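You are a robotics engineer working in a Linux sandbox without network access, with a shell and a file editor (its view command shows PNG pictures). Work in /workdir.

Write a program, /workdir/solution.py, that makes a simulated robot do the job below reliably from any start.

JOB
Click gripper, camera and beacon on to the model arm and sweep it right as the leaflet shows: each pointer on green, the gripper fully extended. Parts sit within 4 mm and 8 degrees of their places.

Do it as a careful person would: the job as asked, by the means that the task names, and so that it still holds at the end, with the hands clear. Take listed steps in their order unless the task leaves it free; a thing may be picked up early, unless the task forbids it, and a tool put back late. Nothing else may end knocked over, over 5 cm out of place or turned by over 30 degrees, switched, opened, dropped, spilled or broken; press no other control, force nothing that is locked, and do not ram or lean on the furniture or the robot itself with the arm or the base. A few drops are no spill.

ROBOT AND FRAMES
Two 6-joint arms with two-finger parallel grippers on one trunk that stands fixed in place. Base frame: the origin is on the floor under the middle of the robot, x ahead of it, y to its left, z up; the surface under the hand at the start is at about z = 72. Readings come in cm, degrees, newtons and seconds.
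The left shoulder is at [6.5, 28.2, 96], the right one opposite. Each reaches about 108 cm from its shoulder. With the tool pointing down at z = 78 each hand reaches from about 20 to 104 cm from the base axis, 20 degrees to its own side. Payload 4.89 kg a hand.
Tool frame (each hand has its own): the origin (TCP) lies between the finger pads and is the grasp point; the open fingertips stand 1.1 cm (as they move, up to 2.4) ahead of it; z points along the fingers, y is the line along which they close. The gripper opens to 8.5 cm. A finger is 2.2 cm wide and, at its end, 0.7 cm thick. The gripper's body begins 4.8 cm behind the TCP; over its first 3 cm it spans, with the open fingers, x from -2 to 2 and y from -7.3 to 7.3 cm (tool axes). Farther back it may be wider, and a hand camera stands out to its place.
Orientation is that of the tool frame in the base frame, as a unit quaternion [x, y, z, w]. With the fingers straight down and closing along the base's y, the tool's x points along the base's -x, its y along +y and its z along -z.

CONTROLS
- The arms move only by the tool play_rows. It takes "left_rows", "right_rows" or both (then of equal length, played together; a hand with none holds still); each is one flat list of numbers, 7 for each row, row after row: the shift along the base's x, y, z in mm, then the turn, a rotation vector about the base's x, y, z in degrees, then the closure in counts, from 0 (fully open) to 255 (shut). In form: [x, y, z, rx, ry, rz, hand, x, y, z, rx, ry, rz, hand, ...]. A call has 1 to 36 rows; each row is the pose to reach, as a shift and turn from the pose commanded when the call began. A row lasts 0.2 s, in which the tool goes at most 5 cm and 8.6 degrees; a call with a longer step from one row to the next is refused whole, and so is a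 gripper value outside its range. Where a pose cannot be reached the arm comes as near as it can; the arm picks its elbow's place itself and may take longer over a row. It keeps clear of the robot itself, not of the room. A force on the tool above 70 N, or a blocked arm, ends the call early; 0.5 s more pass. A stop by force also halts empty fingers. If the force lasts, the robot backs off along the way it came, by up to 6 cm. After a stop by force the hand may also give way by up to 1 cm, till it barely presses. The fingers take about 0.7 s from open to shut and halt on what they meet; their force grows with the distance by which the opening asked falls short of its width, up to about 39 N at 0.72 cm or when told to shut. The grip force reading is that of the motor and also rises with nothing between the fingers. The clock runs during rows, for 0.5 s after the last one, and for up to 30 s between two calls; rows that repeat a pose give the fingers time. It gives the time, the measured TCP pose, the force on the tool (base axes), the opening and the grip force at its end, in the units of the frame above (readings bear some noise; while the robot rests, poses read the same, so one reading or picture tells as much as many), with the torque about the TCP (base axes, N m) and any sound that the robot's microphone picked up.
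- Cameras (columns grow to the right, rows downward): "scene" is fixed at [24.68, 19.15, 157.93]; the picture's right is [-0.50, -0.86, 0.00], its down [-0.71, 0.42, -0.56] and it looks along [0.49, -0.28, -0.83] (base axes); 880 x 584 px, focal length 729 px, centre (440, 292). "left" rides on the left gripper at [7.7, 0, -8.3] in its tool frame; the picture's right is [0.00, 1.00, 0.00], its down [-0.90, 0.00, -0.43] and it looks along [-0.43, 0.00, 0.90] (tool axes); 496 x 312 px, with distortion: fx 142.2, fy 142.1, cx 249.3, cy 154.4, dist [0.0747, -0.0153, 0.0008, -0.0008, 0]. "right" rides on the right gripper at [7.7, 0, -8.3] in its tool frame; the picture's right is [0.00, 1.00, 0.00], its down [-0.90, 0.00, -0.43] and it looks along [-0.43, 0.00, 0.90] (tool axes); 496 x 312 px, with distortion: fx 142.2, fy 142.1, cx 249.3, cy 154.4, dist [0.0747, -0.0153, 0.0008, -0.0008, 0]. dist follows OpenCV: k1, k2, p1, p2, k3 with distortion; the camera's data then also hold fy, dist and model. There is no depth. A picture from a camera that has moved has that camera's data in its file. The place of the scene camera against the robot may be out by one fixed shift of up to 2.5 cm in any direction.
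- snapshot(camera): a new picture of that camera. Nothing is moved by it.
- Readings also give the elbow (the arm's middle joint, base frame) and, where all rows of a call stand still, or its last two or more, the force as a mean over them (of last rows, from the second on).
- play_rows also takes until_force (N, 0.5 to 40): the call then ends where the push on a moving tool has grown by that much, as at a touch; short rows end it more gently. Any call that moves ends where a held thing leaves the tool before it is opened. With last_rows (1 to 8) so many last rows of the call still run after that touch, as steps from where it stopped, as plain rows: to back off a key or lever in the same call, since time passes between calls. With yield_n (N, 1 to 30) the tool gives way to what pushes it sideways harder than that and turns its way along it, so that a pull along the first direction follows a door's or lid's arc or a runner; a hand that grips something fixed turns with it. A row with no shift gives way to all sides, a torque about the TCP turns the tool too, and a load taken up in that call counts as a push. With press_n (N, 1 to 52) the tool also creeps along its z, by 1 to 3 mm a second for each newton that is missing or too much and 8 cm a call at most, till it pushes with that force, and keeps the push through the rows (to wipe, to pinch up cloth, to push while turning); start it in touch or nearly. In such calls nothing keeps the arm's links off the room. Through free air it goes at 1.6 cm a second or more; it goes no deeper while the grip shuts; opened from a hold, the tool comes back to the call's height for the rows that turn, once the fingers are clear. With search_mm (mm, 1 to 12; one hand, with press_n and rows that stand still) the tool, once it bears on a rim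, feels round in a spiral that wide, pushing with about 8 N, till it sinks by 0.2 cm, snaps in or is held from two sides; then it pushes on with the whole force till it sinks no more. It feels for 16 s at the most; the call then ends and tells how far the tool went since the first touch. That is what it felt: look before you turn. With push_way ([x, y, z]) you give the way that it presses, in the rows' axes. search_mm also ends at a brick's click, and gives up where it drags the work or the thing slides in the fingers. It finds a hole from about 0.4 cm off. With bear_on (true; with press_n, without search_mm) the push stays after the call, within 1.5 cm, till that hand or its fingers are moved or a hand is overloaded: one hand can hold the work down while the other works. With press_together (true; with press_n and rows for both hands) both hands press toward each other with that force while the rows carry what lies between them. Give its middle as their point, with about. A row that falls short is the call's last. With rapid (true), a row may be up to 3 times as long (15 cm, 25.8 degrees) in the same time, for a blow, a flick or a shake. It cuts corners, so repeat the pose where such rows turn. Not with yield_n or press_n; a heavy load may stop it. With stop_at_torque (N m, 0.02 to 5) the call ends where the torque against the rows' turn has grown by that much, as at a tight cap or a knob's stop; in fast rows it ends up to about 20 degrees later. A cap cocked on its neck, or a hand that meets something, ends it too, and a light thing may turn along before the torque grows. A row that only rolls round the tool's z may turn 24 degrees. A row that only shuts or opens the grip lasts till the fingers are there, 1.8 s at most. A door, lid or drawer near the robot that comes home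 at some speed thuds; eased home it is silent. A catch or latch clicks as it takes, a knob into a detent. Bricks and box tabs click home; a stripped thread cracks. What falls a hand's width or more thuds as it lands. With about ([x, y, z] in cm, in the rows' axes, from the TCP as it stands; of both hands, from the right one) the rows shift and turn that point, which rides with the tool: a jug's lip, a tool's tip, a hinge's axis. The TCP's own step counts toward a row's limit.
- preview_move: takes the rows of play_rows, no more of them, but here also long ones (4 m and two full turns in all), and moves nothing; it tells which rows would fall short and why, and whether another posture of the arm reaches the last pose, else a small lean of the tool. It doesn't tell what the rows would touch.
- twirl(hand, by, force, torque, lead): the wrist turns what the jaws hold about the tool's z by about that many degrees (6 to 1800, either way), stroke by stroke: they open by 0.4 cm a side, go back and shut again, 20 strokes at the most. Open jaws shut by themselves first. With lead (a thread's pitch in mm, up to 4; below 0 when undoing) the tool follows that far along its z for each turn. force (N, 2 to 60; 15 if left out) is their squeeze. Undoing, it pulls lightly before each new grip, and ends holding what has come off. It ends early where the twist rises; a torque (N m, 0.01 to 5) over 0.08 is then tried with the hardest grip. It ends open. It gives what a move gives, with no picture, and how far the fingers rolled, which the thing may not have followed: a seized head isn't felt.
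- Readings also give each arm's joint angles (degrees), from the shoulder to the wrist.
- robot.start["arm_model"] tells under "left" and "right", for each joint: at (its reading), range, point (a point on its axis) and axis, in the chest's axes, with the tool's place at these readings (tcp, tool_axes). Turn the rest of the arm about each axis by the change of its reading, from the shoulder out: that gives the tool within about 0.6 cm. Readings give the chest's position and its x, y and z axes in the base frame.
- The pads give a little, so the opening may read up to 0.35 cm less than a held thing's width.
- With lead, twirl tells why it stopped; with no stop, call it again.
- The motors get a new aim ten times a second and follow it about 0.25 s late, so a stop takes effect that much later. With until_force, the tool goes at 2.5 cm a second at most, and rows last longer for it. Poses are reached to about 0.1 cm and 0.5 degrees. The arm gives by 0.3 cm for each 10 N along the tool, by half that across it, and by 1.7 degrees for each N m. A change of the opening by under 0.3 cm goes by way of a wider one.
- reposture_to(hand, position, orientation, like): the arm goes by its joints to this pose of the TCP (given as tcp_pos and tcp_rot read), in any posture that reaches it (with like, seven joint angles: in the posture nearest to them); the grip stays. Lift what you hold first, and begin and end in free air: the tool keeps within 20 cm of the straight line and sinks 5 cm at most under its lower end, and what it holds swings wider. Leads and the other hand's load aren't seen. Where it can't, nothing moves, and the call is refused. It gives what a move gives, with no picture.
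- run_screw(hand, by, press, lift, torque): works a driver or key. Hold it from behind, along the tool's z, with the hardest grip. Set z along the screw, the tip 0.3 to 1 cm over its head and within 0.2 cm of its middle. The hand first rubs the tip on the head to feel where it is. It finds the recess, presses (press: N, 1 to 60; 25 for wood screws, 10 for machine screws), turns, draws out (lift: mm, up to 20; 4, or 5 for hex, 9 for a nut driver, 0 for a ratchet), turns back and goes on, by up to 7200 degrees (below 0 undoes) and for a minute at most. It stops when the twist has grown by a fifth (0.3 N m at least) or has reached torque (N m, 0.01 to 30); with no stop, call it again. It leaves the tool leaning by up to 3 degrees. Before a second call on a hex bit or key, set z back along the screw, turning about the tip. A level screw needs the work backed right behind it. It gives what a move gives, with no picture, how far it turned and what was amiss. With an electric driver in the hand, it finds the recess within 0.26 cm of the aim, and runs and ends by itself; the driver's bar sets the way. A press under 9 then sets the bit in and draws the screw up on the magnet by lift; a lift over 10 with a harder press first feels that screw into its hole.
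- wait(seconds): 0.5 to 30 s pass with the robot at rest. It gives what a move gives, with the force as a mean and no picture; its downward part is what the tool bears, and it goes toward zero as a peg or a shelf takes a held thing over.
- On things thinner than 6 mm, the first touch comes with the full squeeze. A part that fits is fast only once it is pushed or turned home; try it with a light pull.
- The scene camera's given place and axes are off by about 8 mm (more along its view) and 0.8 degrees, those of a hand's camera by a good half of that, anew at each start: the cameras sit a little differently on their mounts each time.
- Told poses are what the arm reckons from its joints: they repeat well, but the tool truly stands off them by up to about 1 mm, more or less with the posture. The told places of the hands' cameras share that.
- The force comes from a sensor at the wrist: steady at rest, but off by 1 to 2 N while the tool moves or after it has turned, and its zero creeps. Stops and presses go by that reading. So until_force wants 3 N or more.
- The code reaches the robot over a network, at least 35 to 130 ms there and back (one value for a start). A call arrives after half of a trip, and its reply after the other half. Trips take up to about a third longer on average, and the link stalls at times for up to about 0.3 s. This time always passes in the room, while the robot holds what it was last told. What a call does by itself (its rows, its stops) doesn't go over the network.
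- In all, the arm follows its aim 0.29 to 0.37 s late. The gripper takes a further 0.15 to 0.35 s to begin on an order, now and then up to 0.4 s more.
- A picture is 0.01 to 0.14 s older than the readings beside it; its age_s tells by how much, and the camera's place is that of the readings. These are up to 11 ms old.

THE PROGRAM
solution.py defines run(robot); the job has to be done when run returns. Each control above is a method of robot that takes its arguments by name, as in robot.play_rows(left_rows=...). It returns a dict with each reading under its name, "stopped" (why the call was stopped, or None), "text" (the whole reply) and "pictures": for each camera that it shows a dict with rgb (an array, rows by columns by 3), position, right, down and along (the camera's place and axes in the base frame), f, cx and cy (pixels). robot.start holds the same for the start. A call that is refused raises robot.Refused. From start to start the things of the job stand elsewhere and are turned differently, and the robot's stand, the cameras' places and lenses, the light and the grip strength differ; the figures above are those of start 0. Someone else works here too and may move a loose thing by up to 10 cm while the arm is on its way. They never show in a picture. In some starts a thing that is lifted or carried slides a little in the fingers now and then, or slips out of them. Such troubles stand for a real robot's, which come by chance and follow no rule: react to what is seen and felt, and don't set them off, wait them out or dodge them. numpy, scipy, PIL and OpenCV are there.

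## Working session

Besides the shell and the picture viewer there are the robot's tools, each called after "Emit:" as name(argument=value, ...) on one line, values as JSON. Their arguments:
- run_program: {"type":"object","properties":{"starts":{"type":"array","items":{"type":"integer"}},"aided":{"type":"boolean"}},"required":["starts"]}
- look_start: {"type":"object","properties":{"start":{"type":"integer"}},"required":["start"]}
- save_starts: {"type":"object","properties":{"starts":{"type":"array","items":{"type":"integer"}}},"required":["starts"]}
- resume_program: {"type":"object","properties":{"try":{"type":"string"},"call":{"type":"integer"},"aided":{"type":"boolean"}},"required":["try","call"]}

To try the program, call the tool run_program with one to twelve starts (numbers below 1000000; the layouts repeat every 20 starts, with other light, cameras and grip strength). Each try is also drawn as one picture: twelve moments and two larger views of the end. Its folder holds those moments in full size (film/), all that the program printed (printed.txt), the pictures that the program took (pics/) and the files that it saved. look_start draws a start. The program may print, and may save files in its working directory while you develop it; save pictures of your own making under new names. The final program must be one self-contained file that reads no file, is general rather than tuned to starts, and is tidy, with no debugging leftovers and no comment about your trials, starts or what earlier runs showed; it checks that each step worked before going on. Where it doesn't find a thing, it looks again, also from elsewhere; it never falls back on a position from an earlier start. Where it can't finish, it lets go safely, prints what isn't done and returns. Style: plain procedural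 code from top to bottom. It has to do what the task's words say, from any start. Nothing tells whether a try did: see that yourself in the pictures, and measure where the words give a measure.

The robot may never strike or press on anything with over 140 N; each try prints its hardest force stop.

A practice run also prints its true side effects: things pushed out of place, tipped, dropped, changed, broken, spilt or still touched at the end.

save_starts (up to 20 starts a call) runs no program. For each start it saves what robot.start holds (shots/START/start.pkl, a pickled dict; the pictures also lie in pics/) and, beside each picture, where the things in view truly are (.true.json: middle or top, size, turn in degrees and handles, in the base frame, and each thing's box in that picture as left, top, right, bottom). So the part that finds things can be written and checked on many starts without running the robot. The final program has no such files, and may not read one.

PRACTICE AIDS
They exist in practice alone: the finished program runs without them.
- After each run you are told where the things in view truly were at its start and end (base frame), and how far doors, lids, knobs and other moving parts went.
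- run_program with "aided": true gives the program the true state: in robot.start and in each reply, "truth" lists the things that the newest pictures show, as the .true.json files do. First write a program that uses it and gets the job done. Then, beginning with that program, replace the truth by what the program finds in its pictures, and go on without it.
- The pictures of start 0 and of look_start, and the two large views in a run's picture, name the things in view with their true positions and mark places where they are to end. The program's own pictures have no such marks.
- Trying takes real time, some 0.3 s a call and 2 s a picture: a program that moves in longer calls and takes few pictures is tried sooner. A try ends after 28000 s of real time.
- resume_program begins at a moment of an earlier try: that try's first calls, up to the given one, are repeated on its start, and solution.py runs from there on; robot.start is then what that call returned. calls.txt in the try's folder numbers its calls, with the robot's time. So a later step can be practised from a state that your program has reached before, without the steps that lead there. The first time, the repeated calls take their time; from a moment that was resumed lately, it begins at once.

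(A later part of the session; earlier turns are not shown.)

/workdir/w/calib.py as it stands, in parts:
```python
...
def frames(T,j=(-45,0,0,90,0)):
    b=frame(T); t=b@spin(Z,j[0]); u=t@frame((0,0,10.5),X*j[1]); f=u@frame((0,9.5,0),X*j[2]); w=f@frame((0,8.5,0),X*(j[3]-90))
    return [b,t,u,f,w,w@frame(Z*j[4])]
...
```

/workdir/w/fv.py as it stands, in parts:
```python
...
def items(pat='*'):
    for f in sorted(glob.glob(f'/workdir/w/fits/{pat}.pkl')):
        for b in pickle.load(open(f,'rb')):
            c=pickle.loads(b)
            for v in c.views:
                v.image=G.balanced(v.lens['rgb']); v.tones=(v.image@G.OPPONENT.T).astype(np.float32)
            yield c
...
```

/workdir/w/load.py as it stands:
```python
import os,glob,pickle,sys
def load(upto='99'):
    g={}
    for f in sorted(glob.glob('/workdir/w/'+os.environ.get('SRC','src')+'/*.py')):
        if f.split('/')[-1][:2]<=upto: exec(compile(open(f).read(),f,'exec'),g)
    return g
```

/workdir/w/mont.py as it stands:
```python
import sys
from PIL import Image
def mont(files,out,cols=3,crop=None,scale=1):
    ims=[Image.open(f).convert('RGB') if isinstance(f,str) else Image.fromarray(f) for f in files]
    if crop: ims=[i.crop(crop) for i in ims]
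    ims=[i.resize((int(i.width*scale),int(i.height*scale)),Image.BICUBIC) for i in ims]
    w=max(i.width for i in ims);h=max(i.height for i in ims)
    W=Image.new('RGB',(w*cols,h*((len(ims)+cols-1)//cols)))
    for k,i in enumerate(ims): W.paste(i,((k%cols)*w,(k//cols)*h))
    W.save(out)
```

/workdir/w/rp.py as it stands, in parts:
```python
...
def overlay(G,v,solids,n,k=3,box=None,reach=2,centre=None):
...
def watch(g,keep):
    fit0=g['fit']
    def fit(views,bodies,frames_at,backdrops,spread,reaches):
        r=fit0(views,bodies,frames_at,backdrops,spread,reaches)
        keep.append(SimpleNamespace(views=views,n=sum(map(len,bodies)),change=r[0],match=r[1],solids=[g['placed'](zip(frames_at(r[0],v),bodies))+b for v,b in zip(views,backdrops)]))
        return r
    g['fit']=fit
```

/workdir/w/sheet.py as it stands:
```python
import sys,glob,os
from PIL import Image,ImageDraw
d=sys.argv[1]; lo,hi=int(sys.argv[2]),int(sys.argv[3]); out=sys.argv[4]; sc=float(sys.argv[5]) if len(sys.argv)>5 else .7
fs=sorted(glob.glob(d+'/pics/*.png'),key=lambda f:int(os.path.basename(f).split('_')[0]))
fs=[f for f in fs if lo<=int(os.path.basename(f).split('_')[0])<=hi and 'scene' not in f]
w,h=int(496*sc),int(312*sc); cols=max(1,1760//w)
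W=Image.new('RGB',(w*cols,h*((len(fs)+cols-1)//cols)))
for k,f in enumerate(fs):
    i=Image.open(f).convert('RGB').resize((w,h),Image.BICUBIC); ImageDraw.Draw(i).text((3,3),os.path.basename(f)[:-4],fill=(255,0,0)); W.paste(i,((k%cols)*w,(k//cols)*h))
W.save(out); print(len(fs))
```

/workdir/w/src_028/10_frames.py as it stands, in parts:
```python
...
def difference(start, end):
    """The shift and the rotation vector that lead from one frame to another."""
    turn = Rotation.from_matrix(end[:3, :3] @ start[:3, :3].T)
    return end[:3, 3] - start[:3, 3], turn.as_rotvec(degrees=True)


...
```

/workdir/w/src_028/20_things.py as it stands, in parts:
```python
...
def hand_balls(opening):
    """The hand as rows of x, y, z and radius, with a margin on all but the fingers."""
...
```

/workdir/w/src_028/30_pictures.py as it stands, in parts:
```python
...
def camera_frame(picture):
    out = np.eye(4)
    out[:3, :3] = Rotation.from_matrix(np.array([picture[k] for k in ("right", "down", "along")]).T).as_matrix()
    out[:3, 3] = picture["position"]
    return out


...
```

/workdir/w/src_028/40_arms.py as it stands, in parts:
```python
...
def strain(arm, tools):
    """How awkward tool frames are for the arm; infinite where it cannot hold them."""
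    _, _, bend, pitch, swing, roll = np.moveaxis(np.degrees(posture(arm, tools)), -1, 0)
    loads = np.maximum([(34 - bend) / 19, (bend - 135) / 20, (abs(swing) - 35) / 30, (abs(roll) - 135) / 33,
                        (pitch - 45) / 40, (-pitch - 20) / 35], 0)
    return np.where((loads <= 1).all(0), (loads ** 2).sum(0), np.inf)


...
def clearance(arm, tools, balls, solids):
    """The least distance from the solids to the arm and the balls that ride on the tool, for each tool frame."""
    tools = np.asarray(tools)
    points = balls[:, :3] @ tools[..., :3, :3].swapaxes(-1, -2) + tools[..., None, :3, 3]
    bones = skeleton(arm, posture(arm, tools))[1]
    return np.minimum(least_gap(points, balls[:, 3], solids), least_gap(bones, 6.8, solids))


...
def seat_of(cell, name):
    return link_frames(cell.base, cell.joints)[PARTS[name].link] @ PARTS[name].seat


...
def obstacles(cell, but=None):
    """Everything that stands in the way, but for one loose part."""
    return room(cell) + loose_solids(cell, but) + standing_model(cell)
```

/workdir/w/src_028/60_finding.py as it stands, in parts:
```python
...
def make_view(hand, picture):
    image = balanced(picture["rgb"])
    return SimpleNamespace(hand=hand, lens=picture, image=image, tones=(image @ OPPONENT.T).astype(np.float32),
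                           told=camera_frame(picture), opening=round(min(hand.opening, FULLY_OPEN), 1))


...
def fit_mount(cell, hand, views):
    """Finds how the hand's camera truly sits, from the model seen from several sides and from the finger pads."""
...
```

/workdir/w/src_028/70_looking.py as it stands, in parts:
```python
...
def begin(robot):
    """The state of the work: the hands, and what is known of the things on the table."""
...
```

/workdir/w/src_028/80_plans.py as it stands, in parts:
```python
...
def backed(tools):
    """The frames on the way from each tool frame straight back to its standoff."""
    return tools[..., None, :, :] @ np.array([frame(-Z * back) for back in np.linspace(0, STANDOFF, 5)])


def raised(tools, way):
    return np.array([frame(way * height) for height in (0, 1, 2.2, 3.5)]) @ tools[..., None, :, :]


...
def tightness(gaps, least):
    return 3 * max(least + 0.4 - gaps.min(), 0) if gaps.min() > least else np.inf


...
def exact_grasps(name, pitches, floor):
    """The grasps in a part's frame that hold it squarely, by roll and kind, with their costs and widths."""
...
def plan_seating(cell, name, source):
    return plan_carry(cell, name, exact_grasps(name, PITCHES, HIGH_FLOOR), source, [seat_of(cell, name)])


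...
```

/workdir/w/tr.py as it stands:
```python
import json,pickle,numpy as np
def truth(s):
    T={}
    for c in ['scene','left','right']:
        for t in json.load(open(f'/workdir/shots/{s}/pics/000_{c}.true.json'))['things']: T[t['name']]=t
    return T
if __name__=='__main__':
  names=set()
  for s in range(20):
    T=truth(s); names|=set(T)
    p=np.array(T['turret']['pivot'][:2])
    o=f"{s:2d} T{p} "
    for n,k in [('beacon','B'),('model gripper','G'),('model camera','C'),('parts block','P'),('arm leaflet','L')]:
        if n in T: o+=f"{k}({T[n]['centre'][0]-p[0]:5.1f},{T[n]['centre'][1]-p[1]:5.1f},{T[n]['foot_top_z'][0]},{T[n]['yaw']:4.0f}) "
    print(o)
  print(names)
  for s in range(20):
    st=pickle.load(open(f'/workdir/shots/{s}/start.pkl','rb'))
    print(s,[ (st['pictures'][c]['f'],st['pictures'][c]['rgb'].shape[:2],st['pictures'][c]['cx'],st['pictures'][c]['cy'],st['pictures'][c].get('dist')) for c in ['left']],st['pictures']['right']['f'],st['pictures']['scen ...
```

```bash
cd /workdir/w; export OMP_NUM_THREADS=1 OPENBLAS_NUM_THREADS=1; cat > off.py <<'E'
from rp import *
import json,pickle,glob,os
from PIL import Image
def setup(g,run,layout,base,cal):
    G=SimpleNamespace(**g)
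    st=pickle.load(open(f'../shots/{layout}/start.pkl','rb'))
    def pic(k,side='left'):
        p=json.load(open(f'../runs/{run}/pics/%03d_{side}.json'%k)); p['rgb']=np.array(Image.open(f'../runs/{run}/pics/%03d_{side}.png'%k).convert('RGB')); return p
    cell=G.begin(SimpleNamespace(start=st)); hand=cell.hands['left']; cell.hand=hand
    cell.base=base
    def view(k,opening=8.5):
        hand.opening=opening; p=pic(k); hand.tool=G.camera_frame(p)@np.linalg.inv(hand.mount); return G.make_view(hand,p)
    print(G.fit_mount(cell,hand,[view(k) for k in cal]),hand.mount_error[:3,3],cell.base[:3,3],cell.joints)
    return G,cell,hand,view
E
cat > h1.py <<'E'
from off import *
g=load()
G,cell,hand,view=setup(g,'028_start205',5,g['frame']((77.5,-3.7,72)),(24,27,29,33,36,40))
cell.seated=['gripper']
gr=G.exact_grasps('camera',G.PITCHES,G.HIGH_FLOOR)
for r,roll in enumerate(gr.widths):
    for f in gr.frames[r]:
        if roll==90 and abs(f[1,2]-.21)<.01: print(f[:3,3],f[:3,0])
f=[f for r in (1,3) for f in gr.frames[r] if abs(f[1,2]-.21)<.01 and f[1,0]>0 and abs(f[1,3]-0.03)<.05][0]
keep=[]; watch(g,keep)
ims=[]
for k in (222,226,247,249):
    v=view(k,2.21); hand.held='camera'; hand.hold=np.linalg.inv(f); keep.clear()
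    g['fit_hold'](cell,hand,v)
    print(k,G.difference(np.linalg.inv(f),hand.hold))
    for q,gs in zip(keep,G.product((0,.25,.5,.8),(0,-14,14))):
        if gs[1]==0: print('   ',gs,q.change,round(q.match,2))
    for q in (keep[0],keep[6]): ims.append(overlay(G,v,q.solids[0],q.n,8,54,centre=(250,192)))
mont(ims,'/tmp/f1.png',cols=4)
E
python h1.py
```

```text
True [-0.08 -0.1  -0.34] [77.46 -3.71 71.96] [-45.    -0.25   0.28  90.51   0.09]
[-0.   -0.41  3.91] [-0.   -0.98 -0.21]
[-0.   -0.17  3.91] [-0.   -0.98 -0.21]
[-0.   -0.66  3.91] [-0.   -0.98 -0.21]
[0.   0.03 3.91] [-0.   -0.98 -0.21]
[-0.   -0.85  3.91] [-0.   -0.98 -0.21]
[0.   0.27 3.91] [-0.   -0.98 -0.21]
[-0.   -1.1   3.91] [-0.   -0.98 -0.21]
222 (array([-0.04,  0.  ,  0.52]), array([-0.  ,  1.82, -0.  ]))
    (0, 0) [ 0.12  0.04 -0.19] 0.14
    (0.25, 0) [0.09 0.04 0.81] 0.29
    (0.5, 0) [0.02 0.01 1.82] 0.33
    (0.8, 0) [-0.04 -0.02  0.16] 0.29Traceback (most recent call last):
  File "/workdir/w/h1.py", line 13, in <module>
    v=view(k,2.21); hand.held='camera'; hand.hold=np.linalg.inv(f); keep.clear()
  File "/workdir/w/off.py", line 12, in view
    hand.opening=opening; p=pic(k); hand.tool=G.camera_frame(p)@np.linalg.inv(hand.mount); return G.make_view(hand,p)
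                            ~~~^^^
  File "/workdir/w/off.py", line 8, in pic
    p=json.load(open(f'../runs/{run}/pics/%03d_{side}.json'%k)); p['rgb']=np.array(Image.open(f'../runs/{run}/pics/%03d_{side}.png'%k).convert('RGB')); return p
                ~~~~^^^^^^^^^^^^^^^^^^^^^^^^^^^^^^^^^^^^^^^^^^
FileNotFoundError: [Errno 2] No such file or directory: '../runs/028_start205/pics/226_left.json'
```

View /tmp/f1.png

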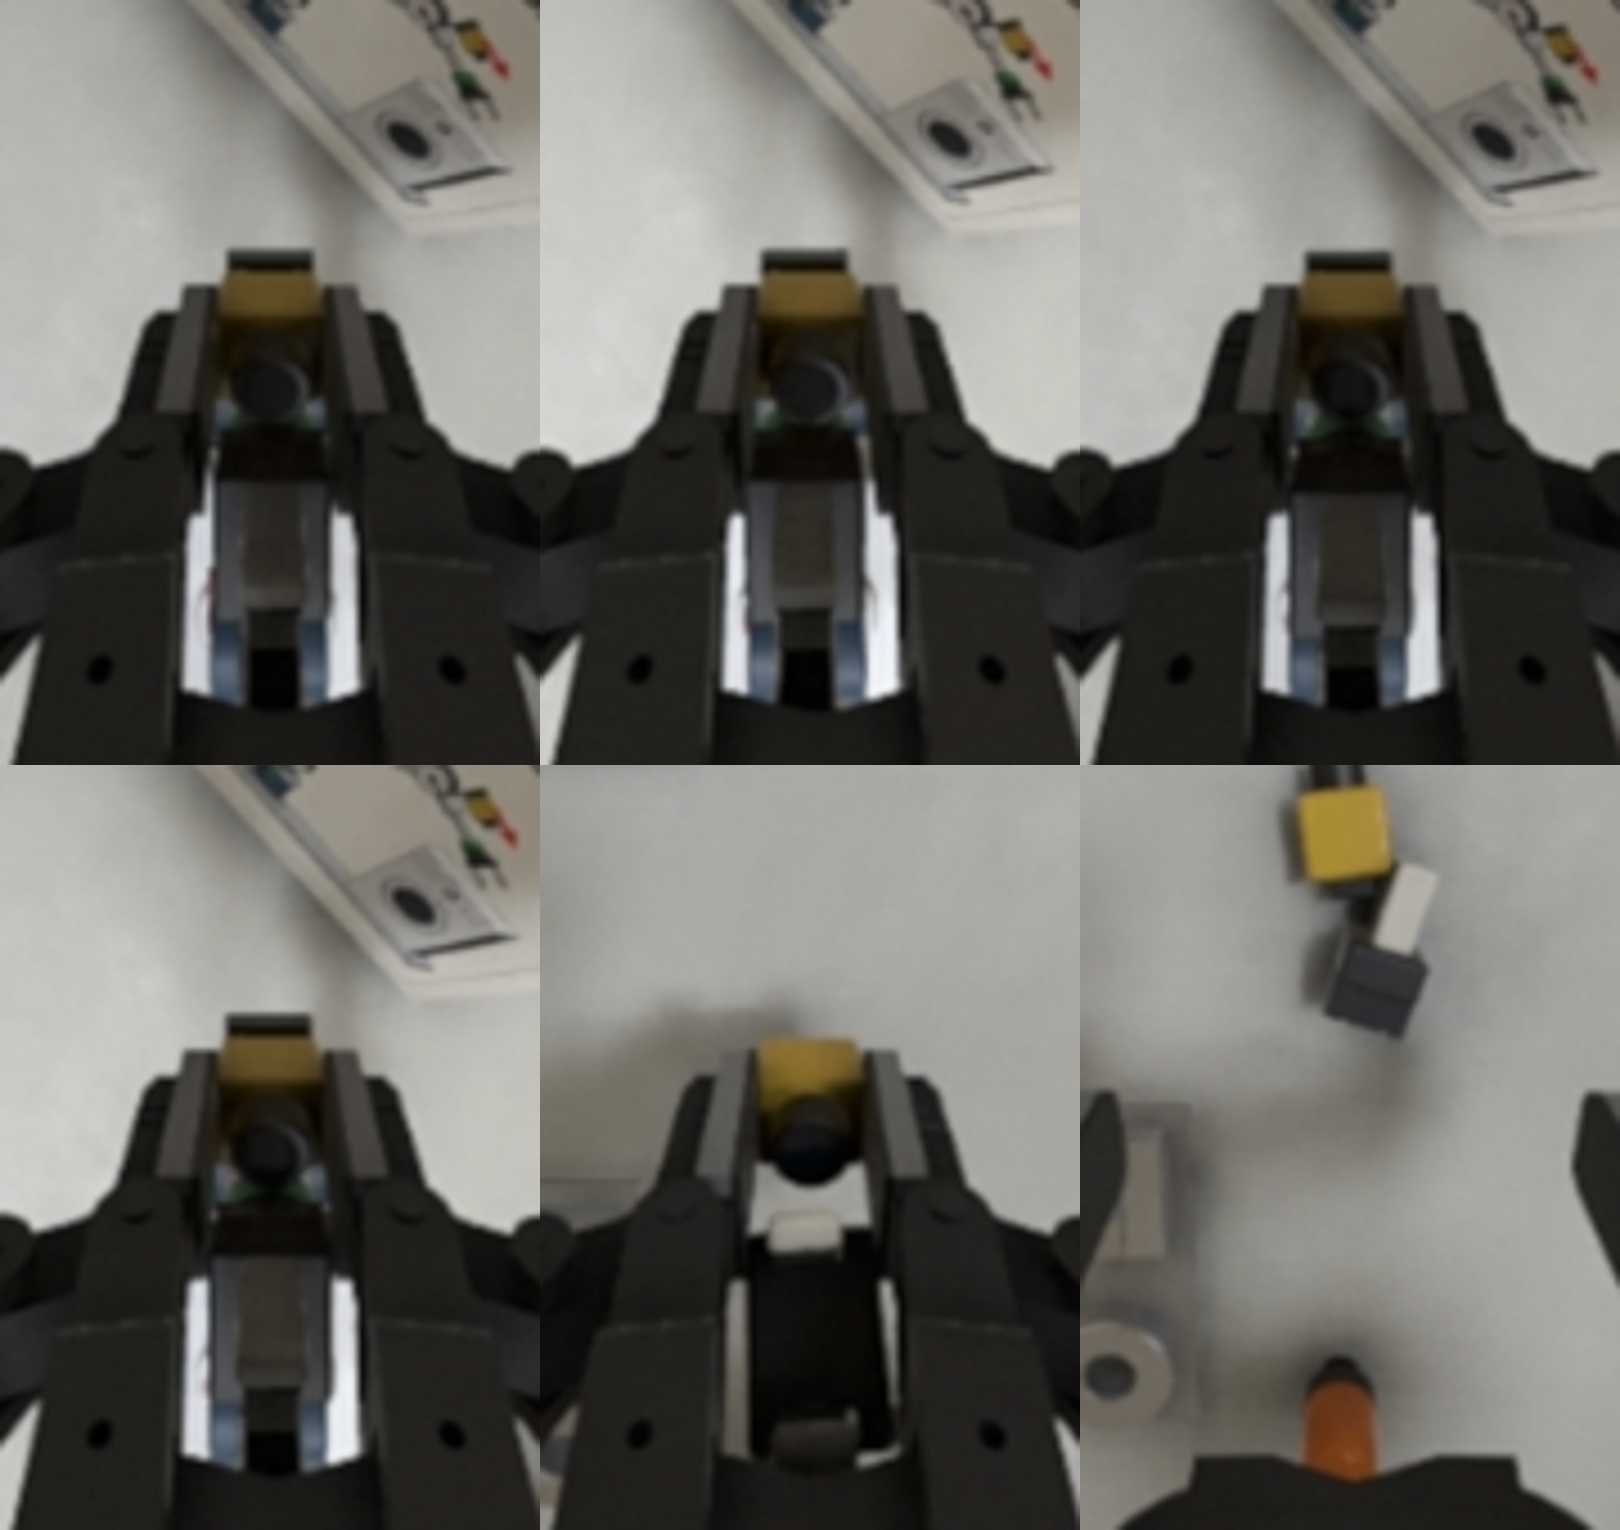

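```bash
cd /workdir/w; export OMP_NUM_THREADS=1 OPENBLAS_NUM_THREADS=1; ls ../runs/028_start205/pics | grep -E "^2[2-4]._left.png" | tr '\n' ' '; sed -i 's/(222,226,247,249)/(222,225,247,249)/' h1.py; python h1.py
```

```text
222_left.png 225_left.png 230_left.png 233_left.png 235_left.png 238_left.png 240_left.png 247_left.png 249_left.png True [-0.08 -0.1  -0.34] [77.46 -3.71 71.96] [-45.    -0.25   0.28  90.51   0.09]
[-0.   -0.41  3.91] [-0.   -0.98 -0.21]
[-0.   -0.17  3.91] [-0.   -0.98 -0.21]
[-0.   -0.66  3.91] [-0.   -0.98 -0.21]
[0.   0.03 3.91] [-0.   -0.98 -0.21]
[-0.   -0.85  3.91] [-0.   -0.98 -0.21]
[0.   0.27 3.91] [-0.   -0.98 -0.21]
[-0.   -1.1   3.91] [-0.   -0.98 -0.21]
222 (array([-0.04,  0.  ,  0.52]), array([-0.  ,  1.82, -0.  ]))
    (0, 0) [ 0.12  0.04 -0.19] 0.14
    (0.25, 0) [0.09 0.04 0.81] 0.29
    (0.5, 0) [0.02 0.01 1.82] 0.33
    (0.8, 0) [-0.04 -0.02  0.16] 0.29
225 (array([0.02, 0.  , 0.27]), array([-0.  , -0.08,  0.  ]))
    (0, 0) [ 0.26  0.07 -0.08] 0.35
    (0.25, 0) [0.11 0.03 0.52] 0.38
    (0.5, 0) [-0.03 -0.01  1.4 ] 0.4
    (0.8, 0) [-0.2  -0.06  2.37] 0.39
247 (array([0., 0., 0.]), array([0., 0., 0.]))
    (0, 0) [ 0.04  0.01 -0.08] 0.18
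    (0.25, 0) [ 0.1   0.04 -0.39] 0.2
    (0.5, 0) [0.06 0.03 0.8 ] 0.19
    (0.8, 0) [ 0.06  0.02 -0.1 ] 0.3
249 (array([0., 0., 0.]), array([0., 0., 0.]))
    (0, 0) [ 0.02  0.01 -0.03] 0.07
    (0.25, 0) [0.14 0.06 0.26] 0.22
    (0.5, 0) [0.07 0.04 2.03] 0.27
    (0.8, 0) [0.03 0.01 0.07] 0.26
```

View /tmp/f1.png

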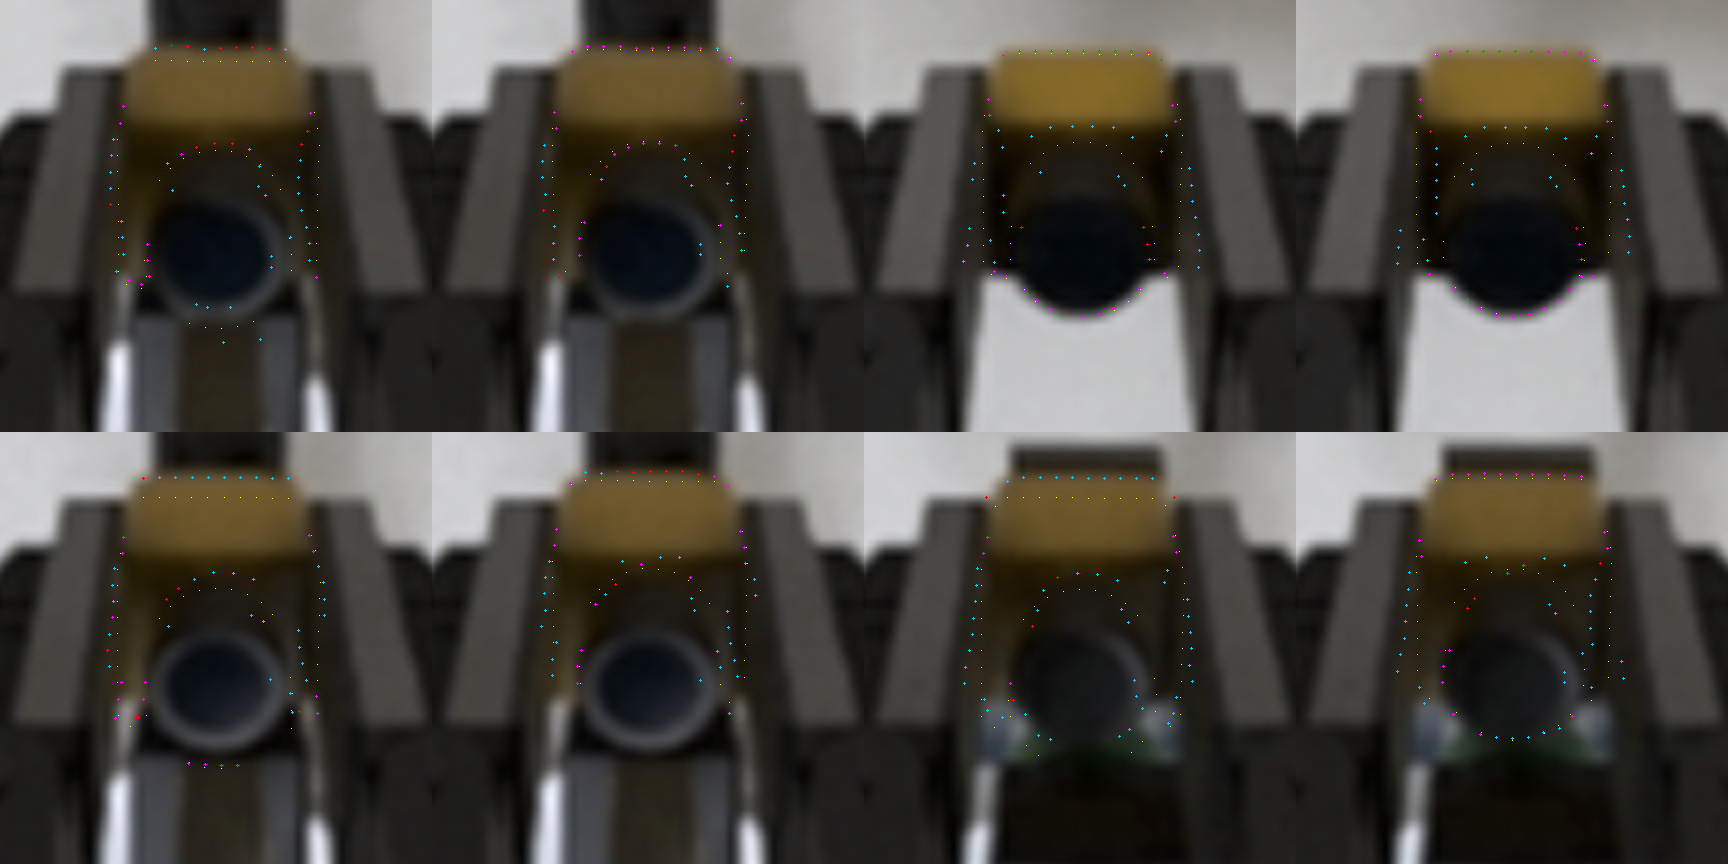

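```bash
cd /workdir/w; cat dry.py; sed -n 1,60p dry2.py
```

```text
"""kinematic dry run of the whole program with perfect perception"""
from rp import *
import pickle,time,sys,traceback
from plan_test import setup,g,G
from scipy.spatial.transform import Rotation as R
cases=[]
def install(cell,log):
    def follow(cell,hand,tools,**k):
        tools=list(tools); log['rows']+=len(tools)+1; log['calls']+=1+len(tools)//26
        hand.aim=hand.tool=tools[-1]; op=8.53-0.0336*hand.closure
        hand.opening=max(op,log.get('w',0)) if hand.closure>250 else op
        cell.reply={'heard':'snap' if hand.held and np.linalg.norm((hand.tool@hand.hold-G.seat_of(cell,hand.held))[:3,3])<.3 else None,'stopped':None}; G.listen(cell,hand)
        if (G.posture(hand.arm,np.array(tools))[:,2]==0).any(): log['o']+=' UNREACH '
        return True
    g['follow']=follow
    def snap(cell,hand): log['calls']+=1; return SimpleNamespace(told=hand.tool@hand.mount)
    g['snapshot']=snap
    g['fit_model']=lambda *a:True
    def mount(cell,hand,v): hand.calibrated=True; return True
    g['fit_mount']=mount
    g['fit_part']=lambda cell,name,pose,*a:(pose,.8)
    g['fit_hold']=lambda *a:None
    g['find_spots']=lambda cell,name,v:[cell.loose[name][:3,3]]
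    g['fit_resting']=lambda cell,name,s,v:(cell.loose[name],.8)
    g['find_model']=lambda *a:True
    g['find_leaflet']=lambda *a:None
    g['take_stock']=lambda cell:(G.park(cell,cell.hands['right']),G.survey(cell))
    def spots(cell,name):
        pts=np.array([(x,y,72.) for x in range(54,84,2) for y in range(-20,31,2)])
        gaps=G.least_gap(pts[:,None]+G.Z*1.1,3,G.standing_model(cell)+G.loose_solids(cell,name)+cell.leaflet)
        sc=np.minimum(gaps,3.5)-np.linalg.norm(pts[:,:2]-G.carry(cell.base,G.BESIDE)[:2],axis=1)/6; out=[]
        for _ in range(5):
            out.append(pts[sc.argmax()]); sc[np.linalg.norm(pts-out[-1],axis=1)<7]=-99
        return out
    g['free_spots']=spots
    def pick(cell,n,pl):
        log['w']=pl.width; r=G.pick_up(cell,n,pl); log['o']+=f"{n[0]}{pl.hand.side[0]}{np.degrees(np.arccos(-pl.grasp[2,2])):.0f}{'' if r else '!'} "; return r
    g['pick_up']=pick
    def stroke(cell,j,pl):
        log['w']=pl.width; j0=cell.joints; G.stroke(cell,j,pl); cell.joints=cell.joints if cell.joints is j0 else np.where(np.arange(5)==G.JOINTS.index(j),pl.end-(G.OVERRUN*np.sign(pl.end-j0))[G.JOINTS.index(j)],cell.joints); log['o']+=f"{j[:2]}{pl.hand.side[0]}>{pl.end:.0f} "
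    g['stroke']=stroke
    def shift(cell,n):
        log['w']=2; r=G.shift_part(cell,n); log['o']+='SHIFT ' if r else 'noshift '; return r
    g['shift_part']=shift
    def route(cell,hand,goal,m):
        t=time.process_time(); r=G.route(cell,hand,goal,m); t=time.process_time()-t; log['rt']+=t
        if r and hand.held: log['o']+='(z%.0f/%d) '%(max(x[2,3] for x in r),len(r))
        if t>1 or (r is None and m<1):
            log['o']+=f"[{'FAIL' if r is None else 'slow'} {t:.1f} m{m}] "
            cases.append((log['s'],G.obstacles(cell)+hand.neighbour,G.load_balls(hand),hand.arm,hand.aim,goal))
        return r
    g['route']=route
if __name__=='__main__':
  mode=sys.argv[1]
  for s in map(int,sys.argv[2:]):
    cell=setup(s%20); log=dict(rows=0,calls=0,o='',rt=0,s=s); install(cell,log); t=time.process_time(); rng=np.random.default_rng(s); cell.random=np.random.default_rng(s)
    if mode=='one':
        names=list(G.PARTS); k=rng.choice([0,0,1,1,2]); cell.seated=names[:k]; cell.latched.update(dict.fromkeys(cell.seated,True))
        for n in cell.seated: del cell.loose[n]
    if mode!='plain':
        for n in G.PARTS if mode=='drop' else [names[k]]:
            while True:
                c=cell.loose[n][:3,3] if rng.random()<.4 else G.seat_of(cell,n)[:3,3]
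                spot=np.r_[c[:2]+rng.normal(0,4,2),72]; ps=G.resting_poses(n,spot,rng.choice([0,90,90,90,90,180] if n!='beacon' else [0,90,90]))
                p=ps[rng.integers(len(ps))]
                if abs(p[2,2])<.5 and min(abs(p[2,0]),abs(p[2,1]))>.3: continue
                if G.least_gap(G.carry(p,G.corners_of(n)),0,G.standing_model(cell)+G.loose_solids(cell,n)+cell.leaflet)>.05: break
            cell.loose[n]=p; log['o']+=f"{n[0]}@{(p[:2,3]-cell.base[:2,3]).round()}/{np.degrees(np.arccos(p[2,2])):.0f} "
    try:
        if mode=='one': g['take_stock'](cell); g['click_on'](cell,names[k])
        else: g['work'](cell); g['clear_hands'](cell)
    except G.Stuck as e: log['o']+='STUCK '+str(e)
    print(s,log['o'],len(G.undone(cell)),'rows',log['rows'],'calls',log['calls'],'cpu %.0f route %.0f'%(time.process_time()-t,log['rt']),flush=True)
    pickle.dump(cases,open(f'cases_{mode}_{sys.argv[2]}.pkl','wb'))
"""dry run: a part is missing with the arm partly or fully set"""
from dry import *
for s in map(int,sys.argv[1:]):
    cell=setup(s%20); log=dict(rows=0,calls=0,o='',rt=0,s=s); install(cell,log); rng=np.random.default_rng(s); t=time.process_time()
    n=['gripper','camera'][s%2]; cell.seated=[k for k in G.PARTS if k!=n]; cell.latched.update(dict.fromkeys(cell.seated,True))
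    for k in cell.seated: del cell.loose[k]
    cell.joints=np.array([[0,0,45,45,0],[0,105,45,45,0],[0,105,45,45,3.]][s%3],float)
    try: g['work'](cell); g['clear_hands'](cell)
    except G.Stuck as e: log['o']+='STUCK '+str(e)
    print(s,log['o'],G.undone(cell),'calls',log['calls'],flush=True)
```

```bash
cd /workdir/w; export OMP_NUM_THREADS=1 OPENBLAS_NUM_THREADS=1; cat > seatmap.py <<'E'
from rp import *
from plan_test import setup,g,G
import sys
gr=G.exact_grasps('camera',G.PITCHES,G.HIGH_FLOOR)
for s in range(20):
    cell=setup(s); cell.seated=['gripper']; del cell.loose['gripper']
    seat=G.seat_of(cell,'camera'); around=G.obstacles(cell,'camera')
    pl=G.plan_seating(cell,'camera',cell.loose['camera']); f=pl.turn@pl.grasp
    print(s,'seat',seat[:2,3].round(),'chosen',pl.hand.side[0],'lean %.0f'%np.degrees(np.arcsin(f[1,2])),'y %.2f'%f[1,3],'cam%+d'%np.sign(f[1,0]))
    for side,hand in cell.hands.items():
        for r in (1,3):
            o=[]
            for k,f in enumerate(gr.frames[r]):
                lean=np.degrees(np.arcsin(f[1,2])); t=seat@f
                if abs(lean)>17 or gr.costs[r,k]>1.4: continue
                st=G.strain(hand.arm,np.concatenate([G.backed(t),G.raised(t,G.Z)])).max()
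                if not np.isfinite(st): continue
                sol=around+hand.neighbour
                a=G.clearance(hand.arm,G.backed(t),G.hand_balls(2.17+G.SPARE),sol).min(); b=G.clearance(hand.arm,G.raised(t,G.Z),G.hand_balls(2.17),sol).min()
                if a>.25 and b>.12: o.append((round(lean),round(gr.costs[r,k]+st+G.tightness(np.array(a),.25)+G.tightness(np.array(b),.12),1),round(b,2)))
            best={}
            for l,c,b in sorted(o,key=lambda x:-x[1]): best[l]=(c,b)
            if best: print('    ',side[0],'cam%+d'%np.sign(gr.frames[r,0][1,0]),' '.join(f'{l}:{c}/{b}' for l,(c,b) in sorted(best.items())))
E
python seatmap.py
```

```text
0 seat [87.  1.] chosen l lean 12 y -0.17 cam-1
     l cam-1 12:2.8/0.16
     l cam+1 12:2.8/0.16
     r cam-1 8:1.9/0.13 12:2.0/0.16
     r cam+1 8:2.2/0.13 12:2.3/0.16
1 seat [82. 16.] chosen l lean -4 y 0.14 cam+1
     l cam-1 -16:1.5/0.36 -12:1.2/0.36 -8:0.9/0.38 -4:0.6/0.39 0:0.7/0.29 4:1.1/0.24 8:1.7/0.13 12:2.0/0.16
     l cam+1 -16:1.5/0.36 -12:1.2/0.36 -8:0.9/0.38 -4:0.6/0.39 0:0.7/0.29 4:1.1/0.24 8:1.7/0.13 12:2.0/0.16
2 seat [92. 11.] chosen l lean 12 y -0.17 cam+1
     l cam-1 12:2.8/0.16
     l cam+1 12:2.8/0.16
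3 seat [87.  1.] chosen l lean 12 y -0.17 cam+1
     l cam-1 12:2.8/0.16
     l cam+1 12:2.8/0.16
     r cam-1 8:1.9/0.13 12:2.0/0.16
     r cam+1 8:2.2/0.13 12:2.3/0.16
4 seat [87.  1.] chosen l lean 12 y -0.17 cam+1
     l cam-1 12:2.8/0.16
     l cam+1 12:2.8/0.16
     r cam-1 8:1.9/0.13 12:2.0/0.16
     r cam+1 8:2.2/0.13 12:2.3/0.16
5 seat [92. 11.] chosen l lean 12 y -0.17 cam-1
     l cam-1 12:2.8/0.16
     l cam+1 12:2.8/0.16
6 seat [92. 11.] chosen l lean 12 y -0.17 cam+1
     l cam-1 12:2.8/0.16
     l cam+1 12:2.8/0.16
7 seat [82. -4.] chosen l lean 4 y -0.14 cam-1
     l cam-1 0:1.6/0.29 4:1.6/0.24 8:1.9/0.13 12:2.1/0.16
     l cam+1 0:1.6/0.29 4:1.6/0.24 8:1.9/0.13 12:2.1/0.16
     r cam-1 -4:0.8/0.39 0:0.7/0.29 4:1.1/0.24 8:1.7/0.13 12:2.0/0.16
     r cam+1 -4:1.1/0.39 0:1.0/0.29 4:1.4/0.24 8:1.9/0.13 12:2.2/0.16
8 seat [87.  6.] chosen l lean 4 y -0.14 cam+1
     l cam-1 0:1.4/0.29 4:1.4/0.24 8:1.7/0.13 12:2.0/0.16
     l cam+1 0:1.4/0.29 4:1.4/0.24 8:1.7/0.13 12:2.0/0.16
     r cam-1 12:2.7/0.16
     r cam+1 12:3.1/0.16
9 seat [87.  1.] chosen l lean 12 y -0.17 cam+1
     l cam-1 12:2.8/0.16
     l cam+1 12:2.8/0.16
     r cam-1 8:1.9/0.13 12:2.0/0.16
     r cam+1 8:2.2/0.13 12:2.3/0.16
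10 seat [92. 11.] chosen l lean 12 y -0.17 cam-1
     l cam-1 12:2.8/0.16
     l cam+1 12:2.8/0.16
11 seat [87. -4.] chosen r lean 4 y -0.14 cam-1
     r cam-1 4:1.3/0.24 8:1.7/0.13 12:2.0/0.16
     r cam+1 4:1.5/0.24 8:1.9/0.13 12:2.2/0.16
12 seat [87. 16.] chosen l lean -4 y 0.14 cam-1
     l cam-1 -12:2.0/0.36 -8:1.1/0.38 -4:0.7/0.39 0:0.7/0.29 4:1.1/0.24 8:1.7/0.13 12:2.0/0.16
     l cam+1 -12:2.0/0.36 -8:1.1/0.38 -4:0.7/0.39 0:0.7/0.29 4:1.1/0.24 8:1.7/0.13 12:2.0/0.16
13 seat [92. 16.] chosen l lean 8 y -0.28 cam+1
     l cam-1 4:2.0/0.24 8:1.9/0.13 12:2.1/0.16
     l cam+1 4:2.0/0.24 8:1.9/0.13 12:2.1/0.16
14 seat [87. 11.] chosen l lean 0 y -0.00 cam-1
     l cam-1 -8:1.9/0.38 -4:0.9/0.39 0:0.7/0.29 4:1.1/0.24 8:1.7/0.13 12:2.0/0.16
     l cam+1 -8:1.9/0.38 -4:0.9/0.39 0:0.7/0.29 4:1.1/0.24 8:1.7/0.13 12:2.0/0.16
15 seat [82.  1.] chosen l lean -0 y 0.00 cam+1
     l cam-1 -12:2.0/0.36 -8:1.3/0.38 -4:0.7/0.39 0:0.7/0.29 4:1.1/0.24 8:1.7/0.13 12:2.0/0.16
     l cam+1 -12:2.0/0.36 -8:1.3/0.38 -4:0.7/0.39 0:0.7/0.29 4:1.1/0.24 8:1.7/0.13 12:2.0/0.16
     r cam-1 0:0.9/0.29 4:1.1/0.24 8:1.7/0.13 12:2.0/0.16
     r cam+1 0:1.3/0.29 4:1.5/0.24 8:2.0/0.13 12:2.4/0.16
16 seat [92. 11.] chosen l lean 12 y -0.17 cam+1
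     l cam-1 12:2.8/0.16
     l cam+1 12:2.8/0.16
17 seat [87.  1.] chosen l lean 12 y -0.17 cam-1
     l cam-1 12:2.8/0.16
     l cam+1 12:2.8/0.16
     r cam-1 8:1.9/0.13 12:2.0/0.16
     r cam+1 8:2.2/0.13 12:2.3/0.16
18 seat [87. 11.] chosen l lean 12 y -0.17 cam-1
     l cam-1 -8:1.9/0.38 -4:0.9/0.39 0:0.7/0.29 4:1.1/0.24 8:1.7/0.13 12:2.0/0.16
     l cam+1 -4:1.9/0.36 0:0.7/0.29 4:1.1/0.24 8:1.7/0.13 12:2.0/0.16
19 seat [92. -9.] chosen r lean 12 y -0.17 cam-1
     r cam-1 8:2.2/0.13 12:2.0/0.16
     r cam+1 8:2.3/0.13 12:2.2/0.16
```

```bash
cd /workdir/w; python sheet.py ../runs/028_start205 481 760 /tmp/s1.png .5; python sheet.py ../runs/028_start205 761 1030 /tmp/s2.png .5;  python sheet.py ../runs/028_start205 1031 1700 /tmp/s3.png .4; ls ../runs/028_start205/pics | sort -n | tail -2
```

```text
70
79
95
1385_right.json
1385_right.png
```

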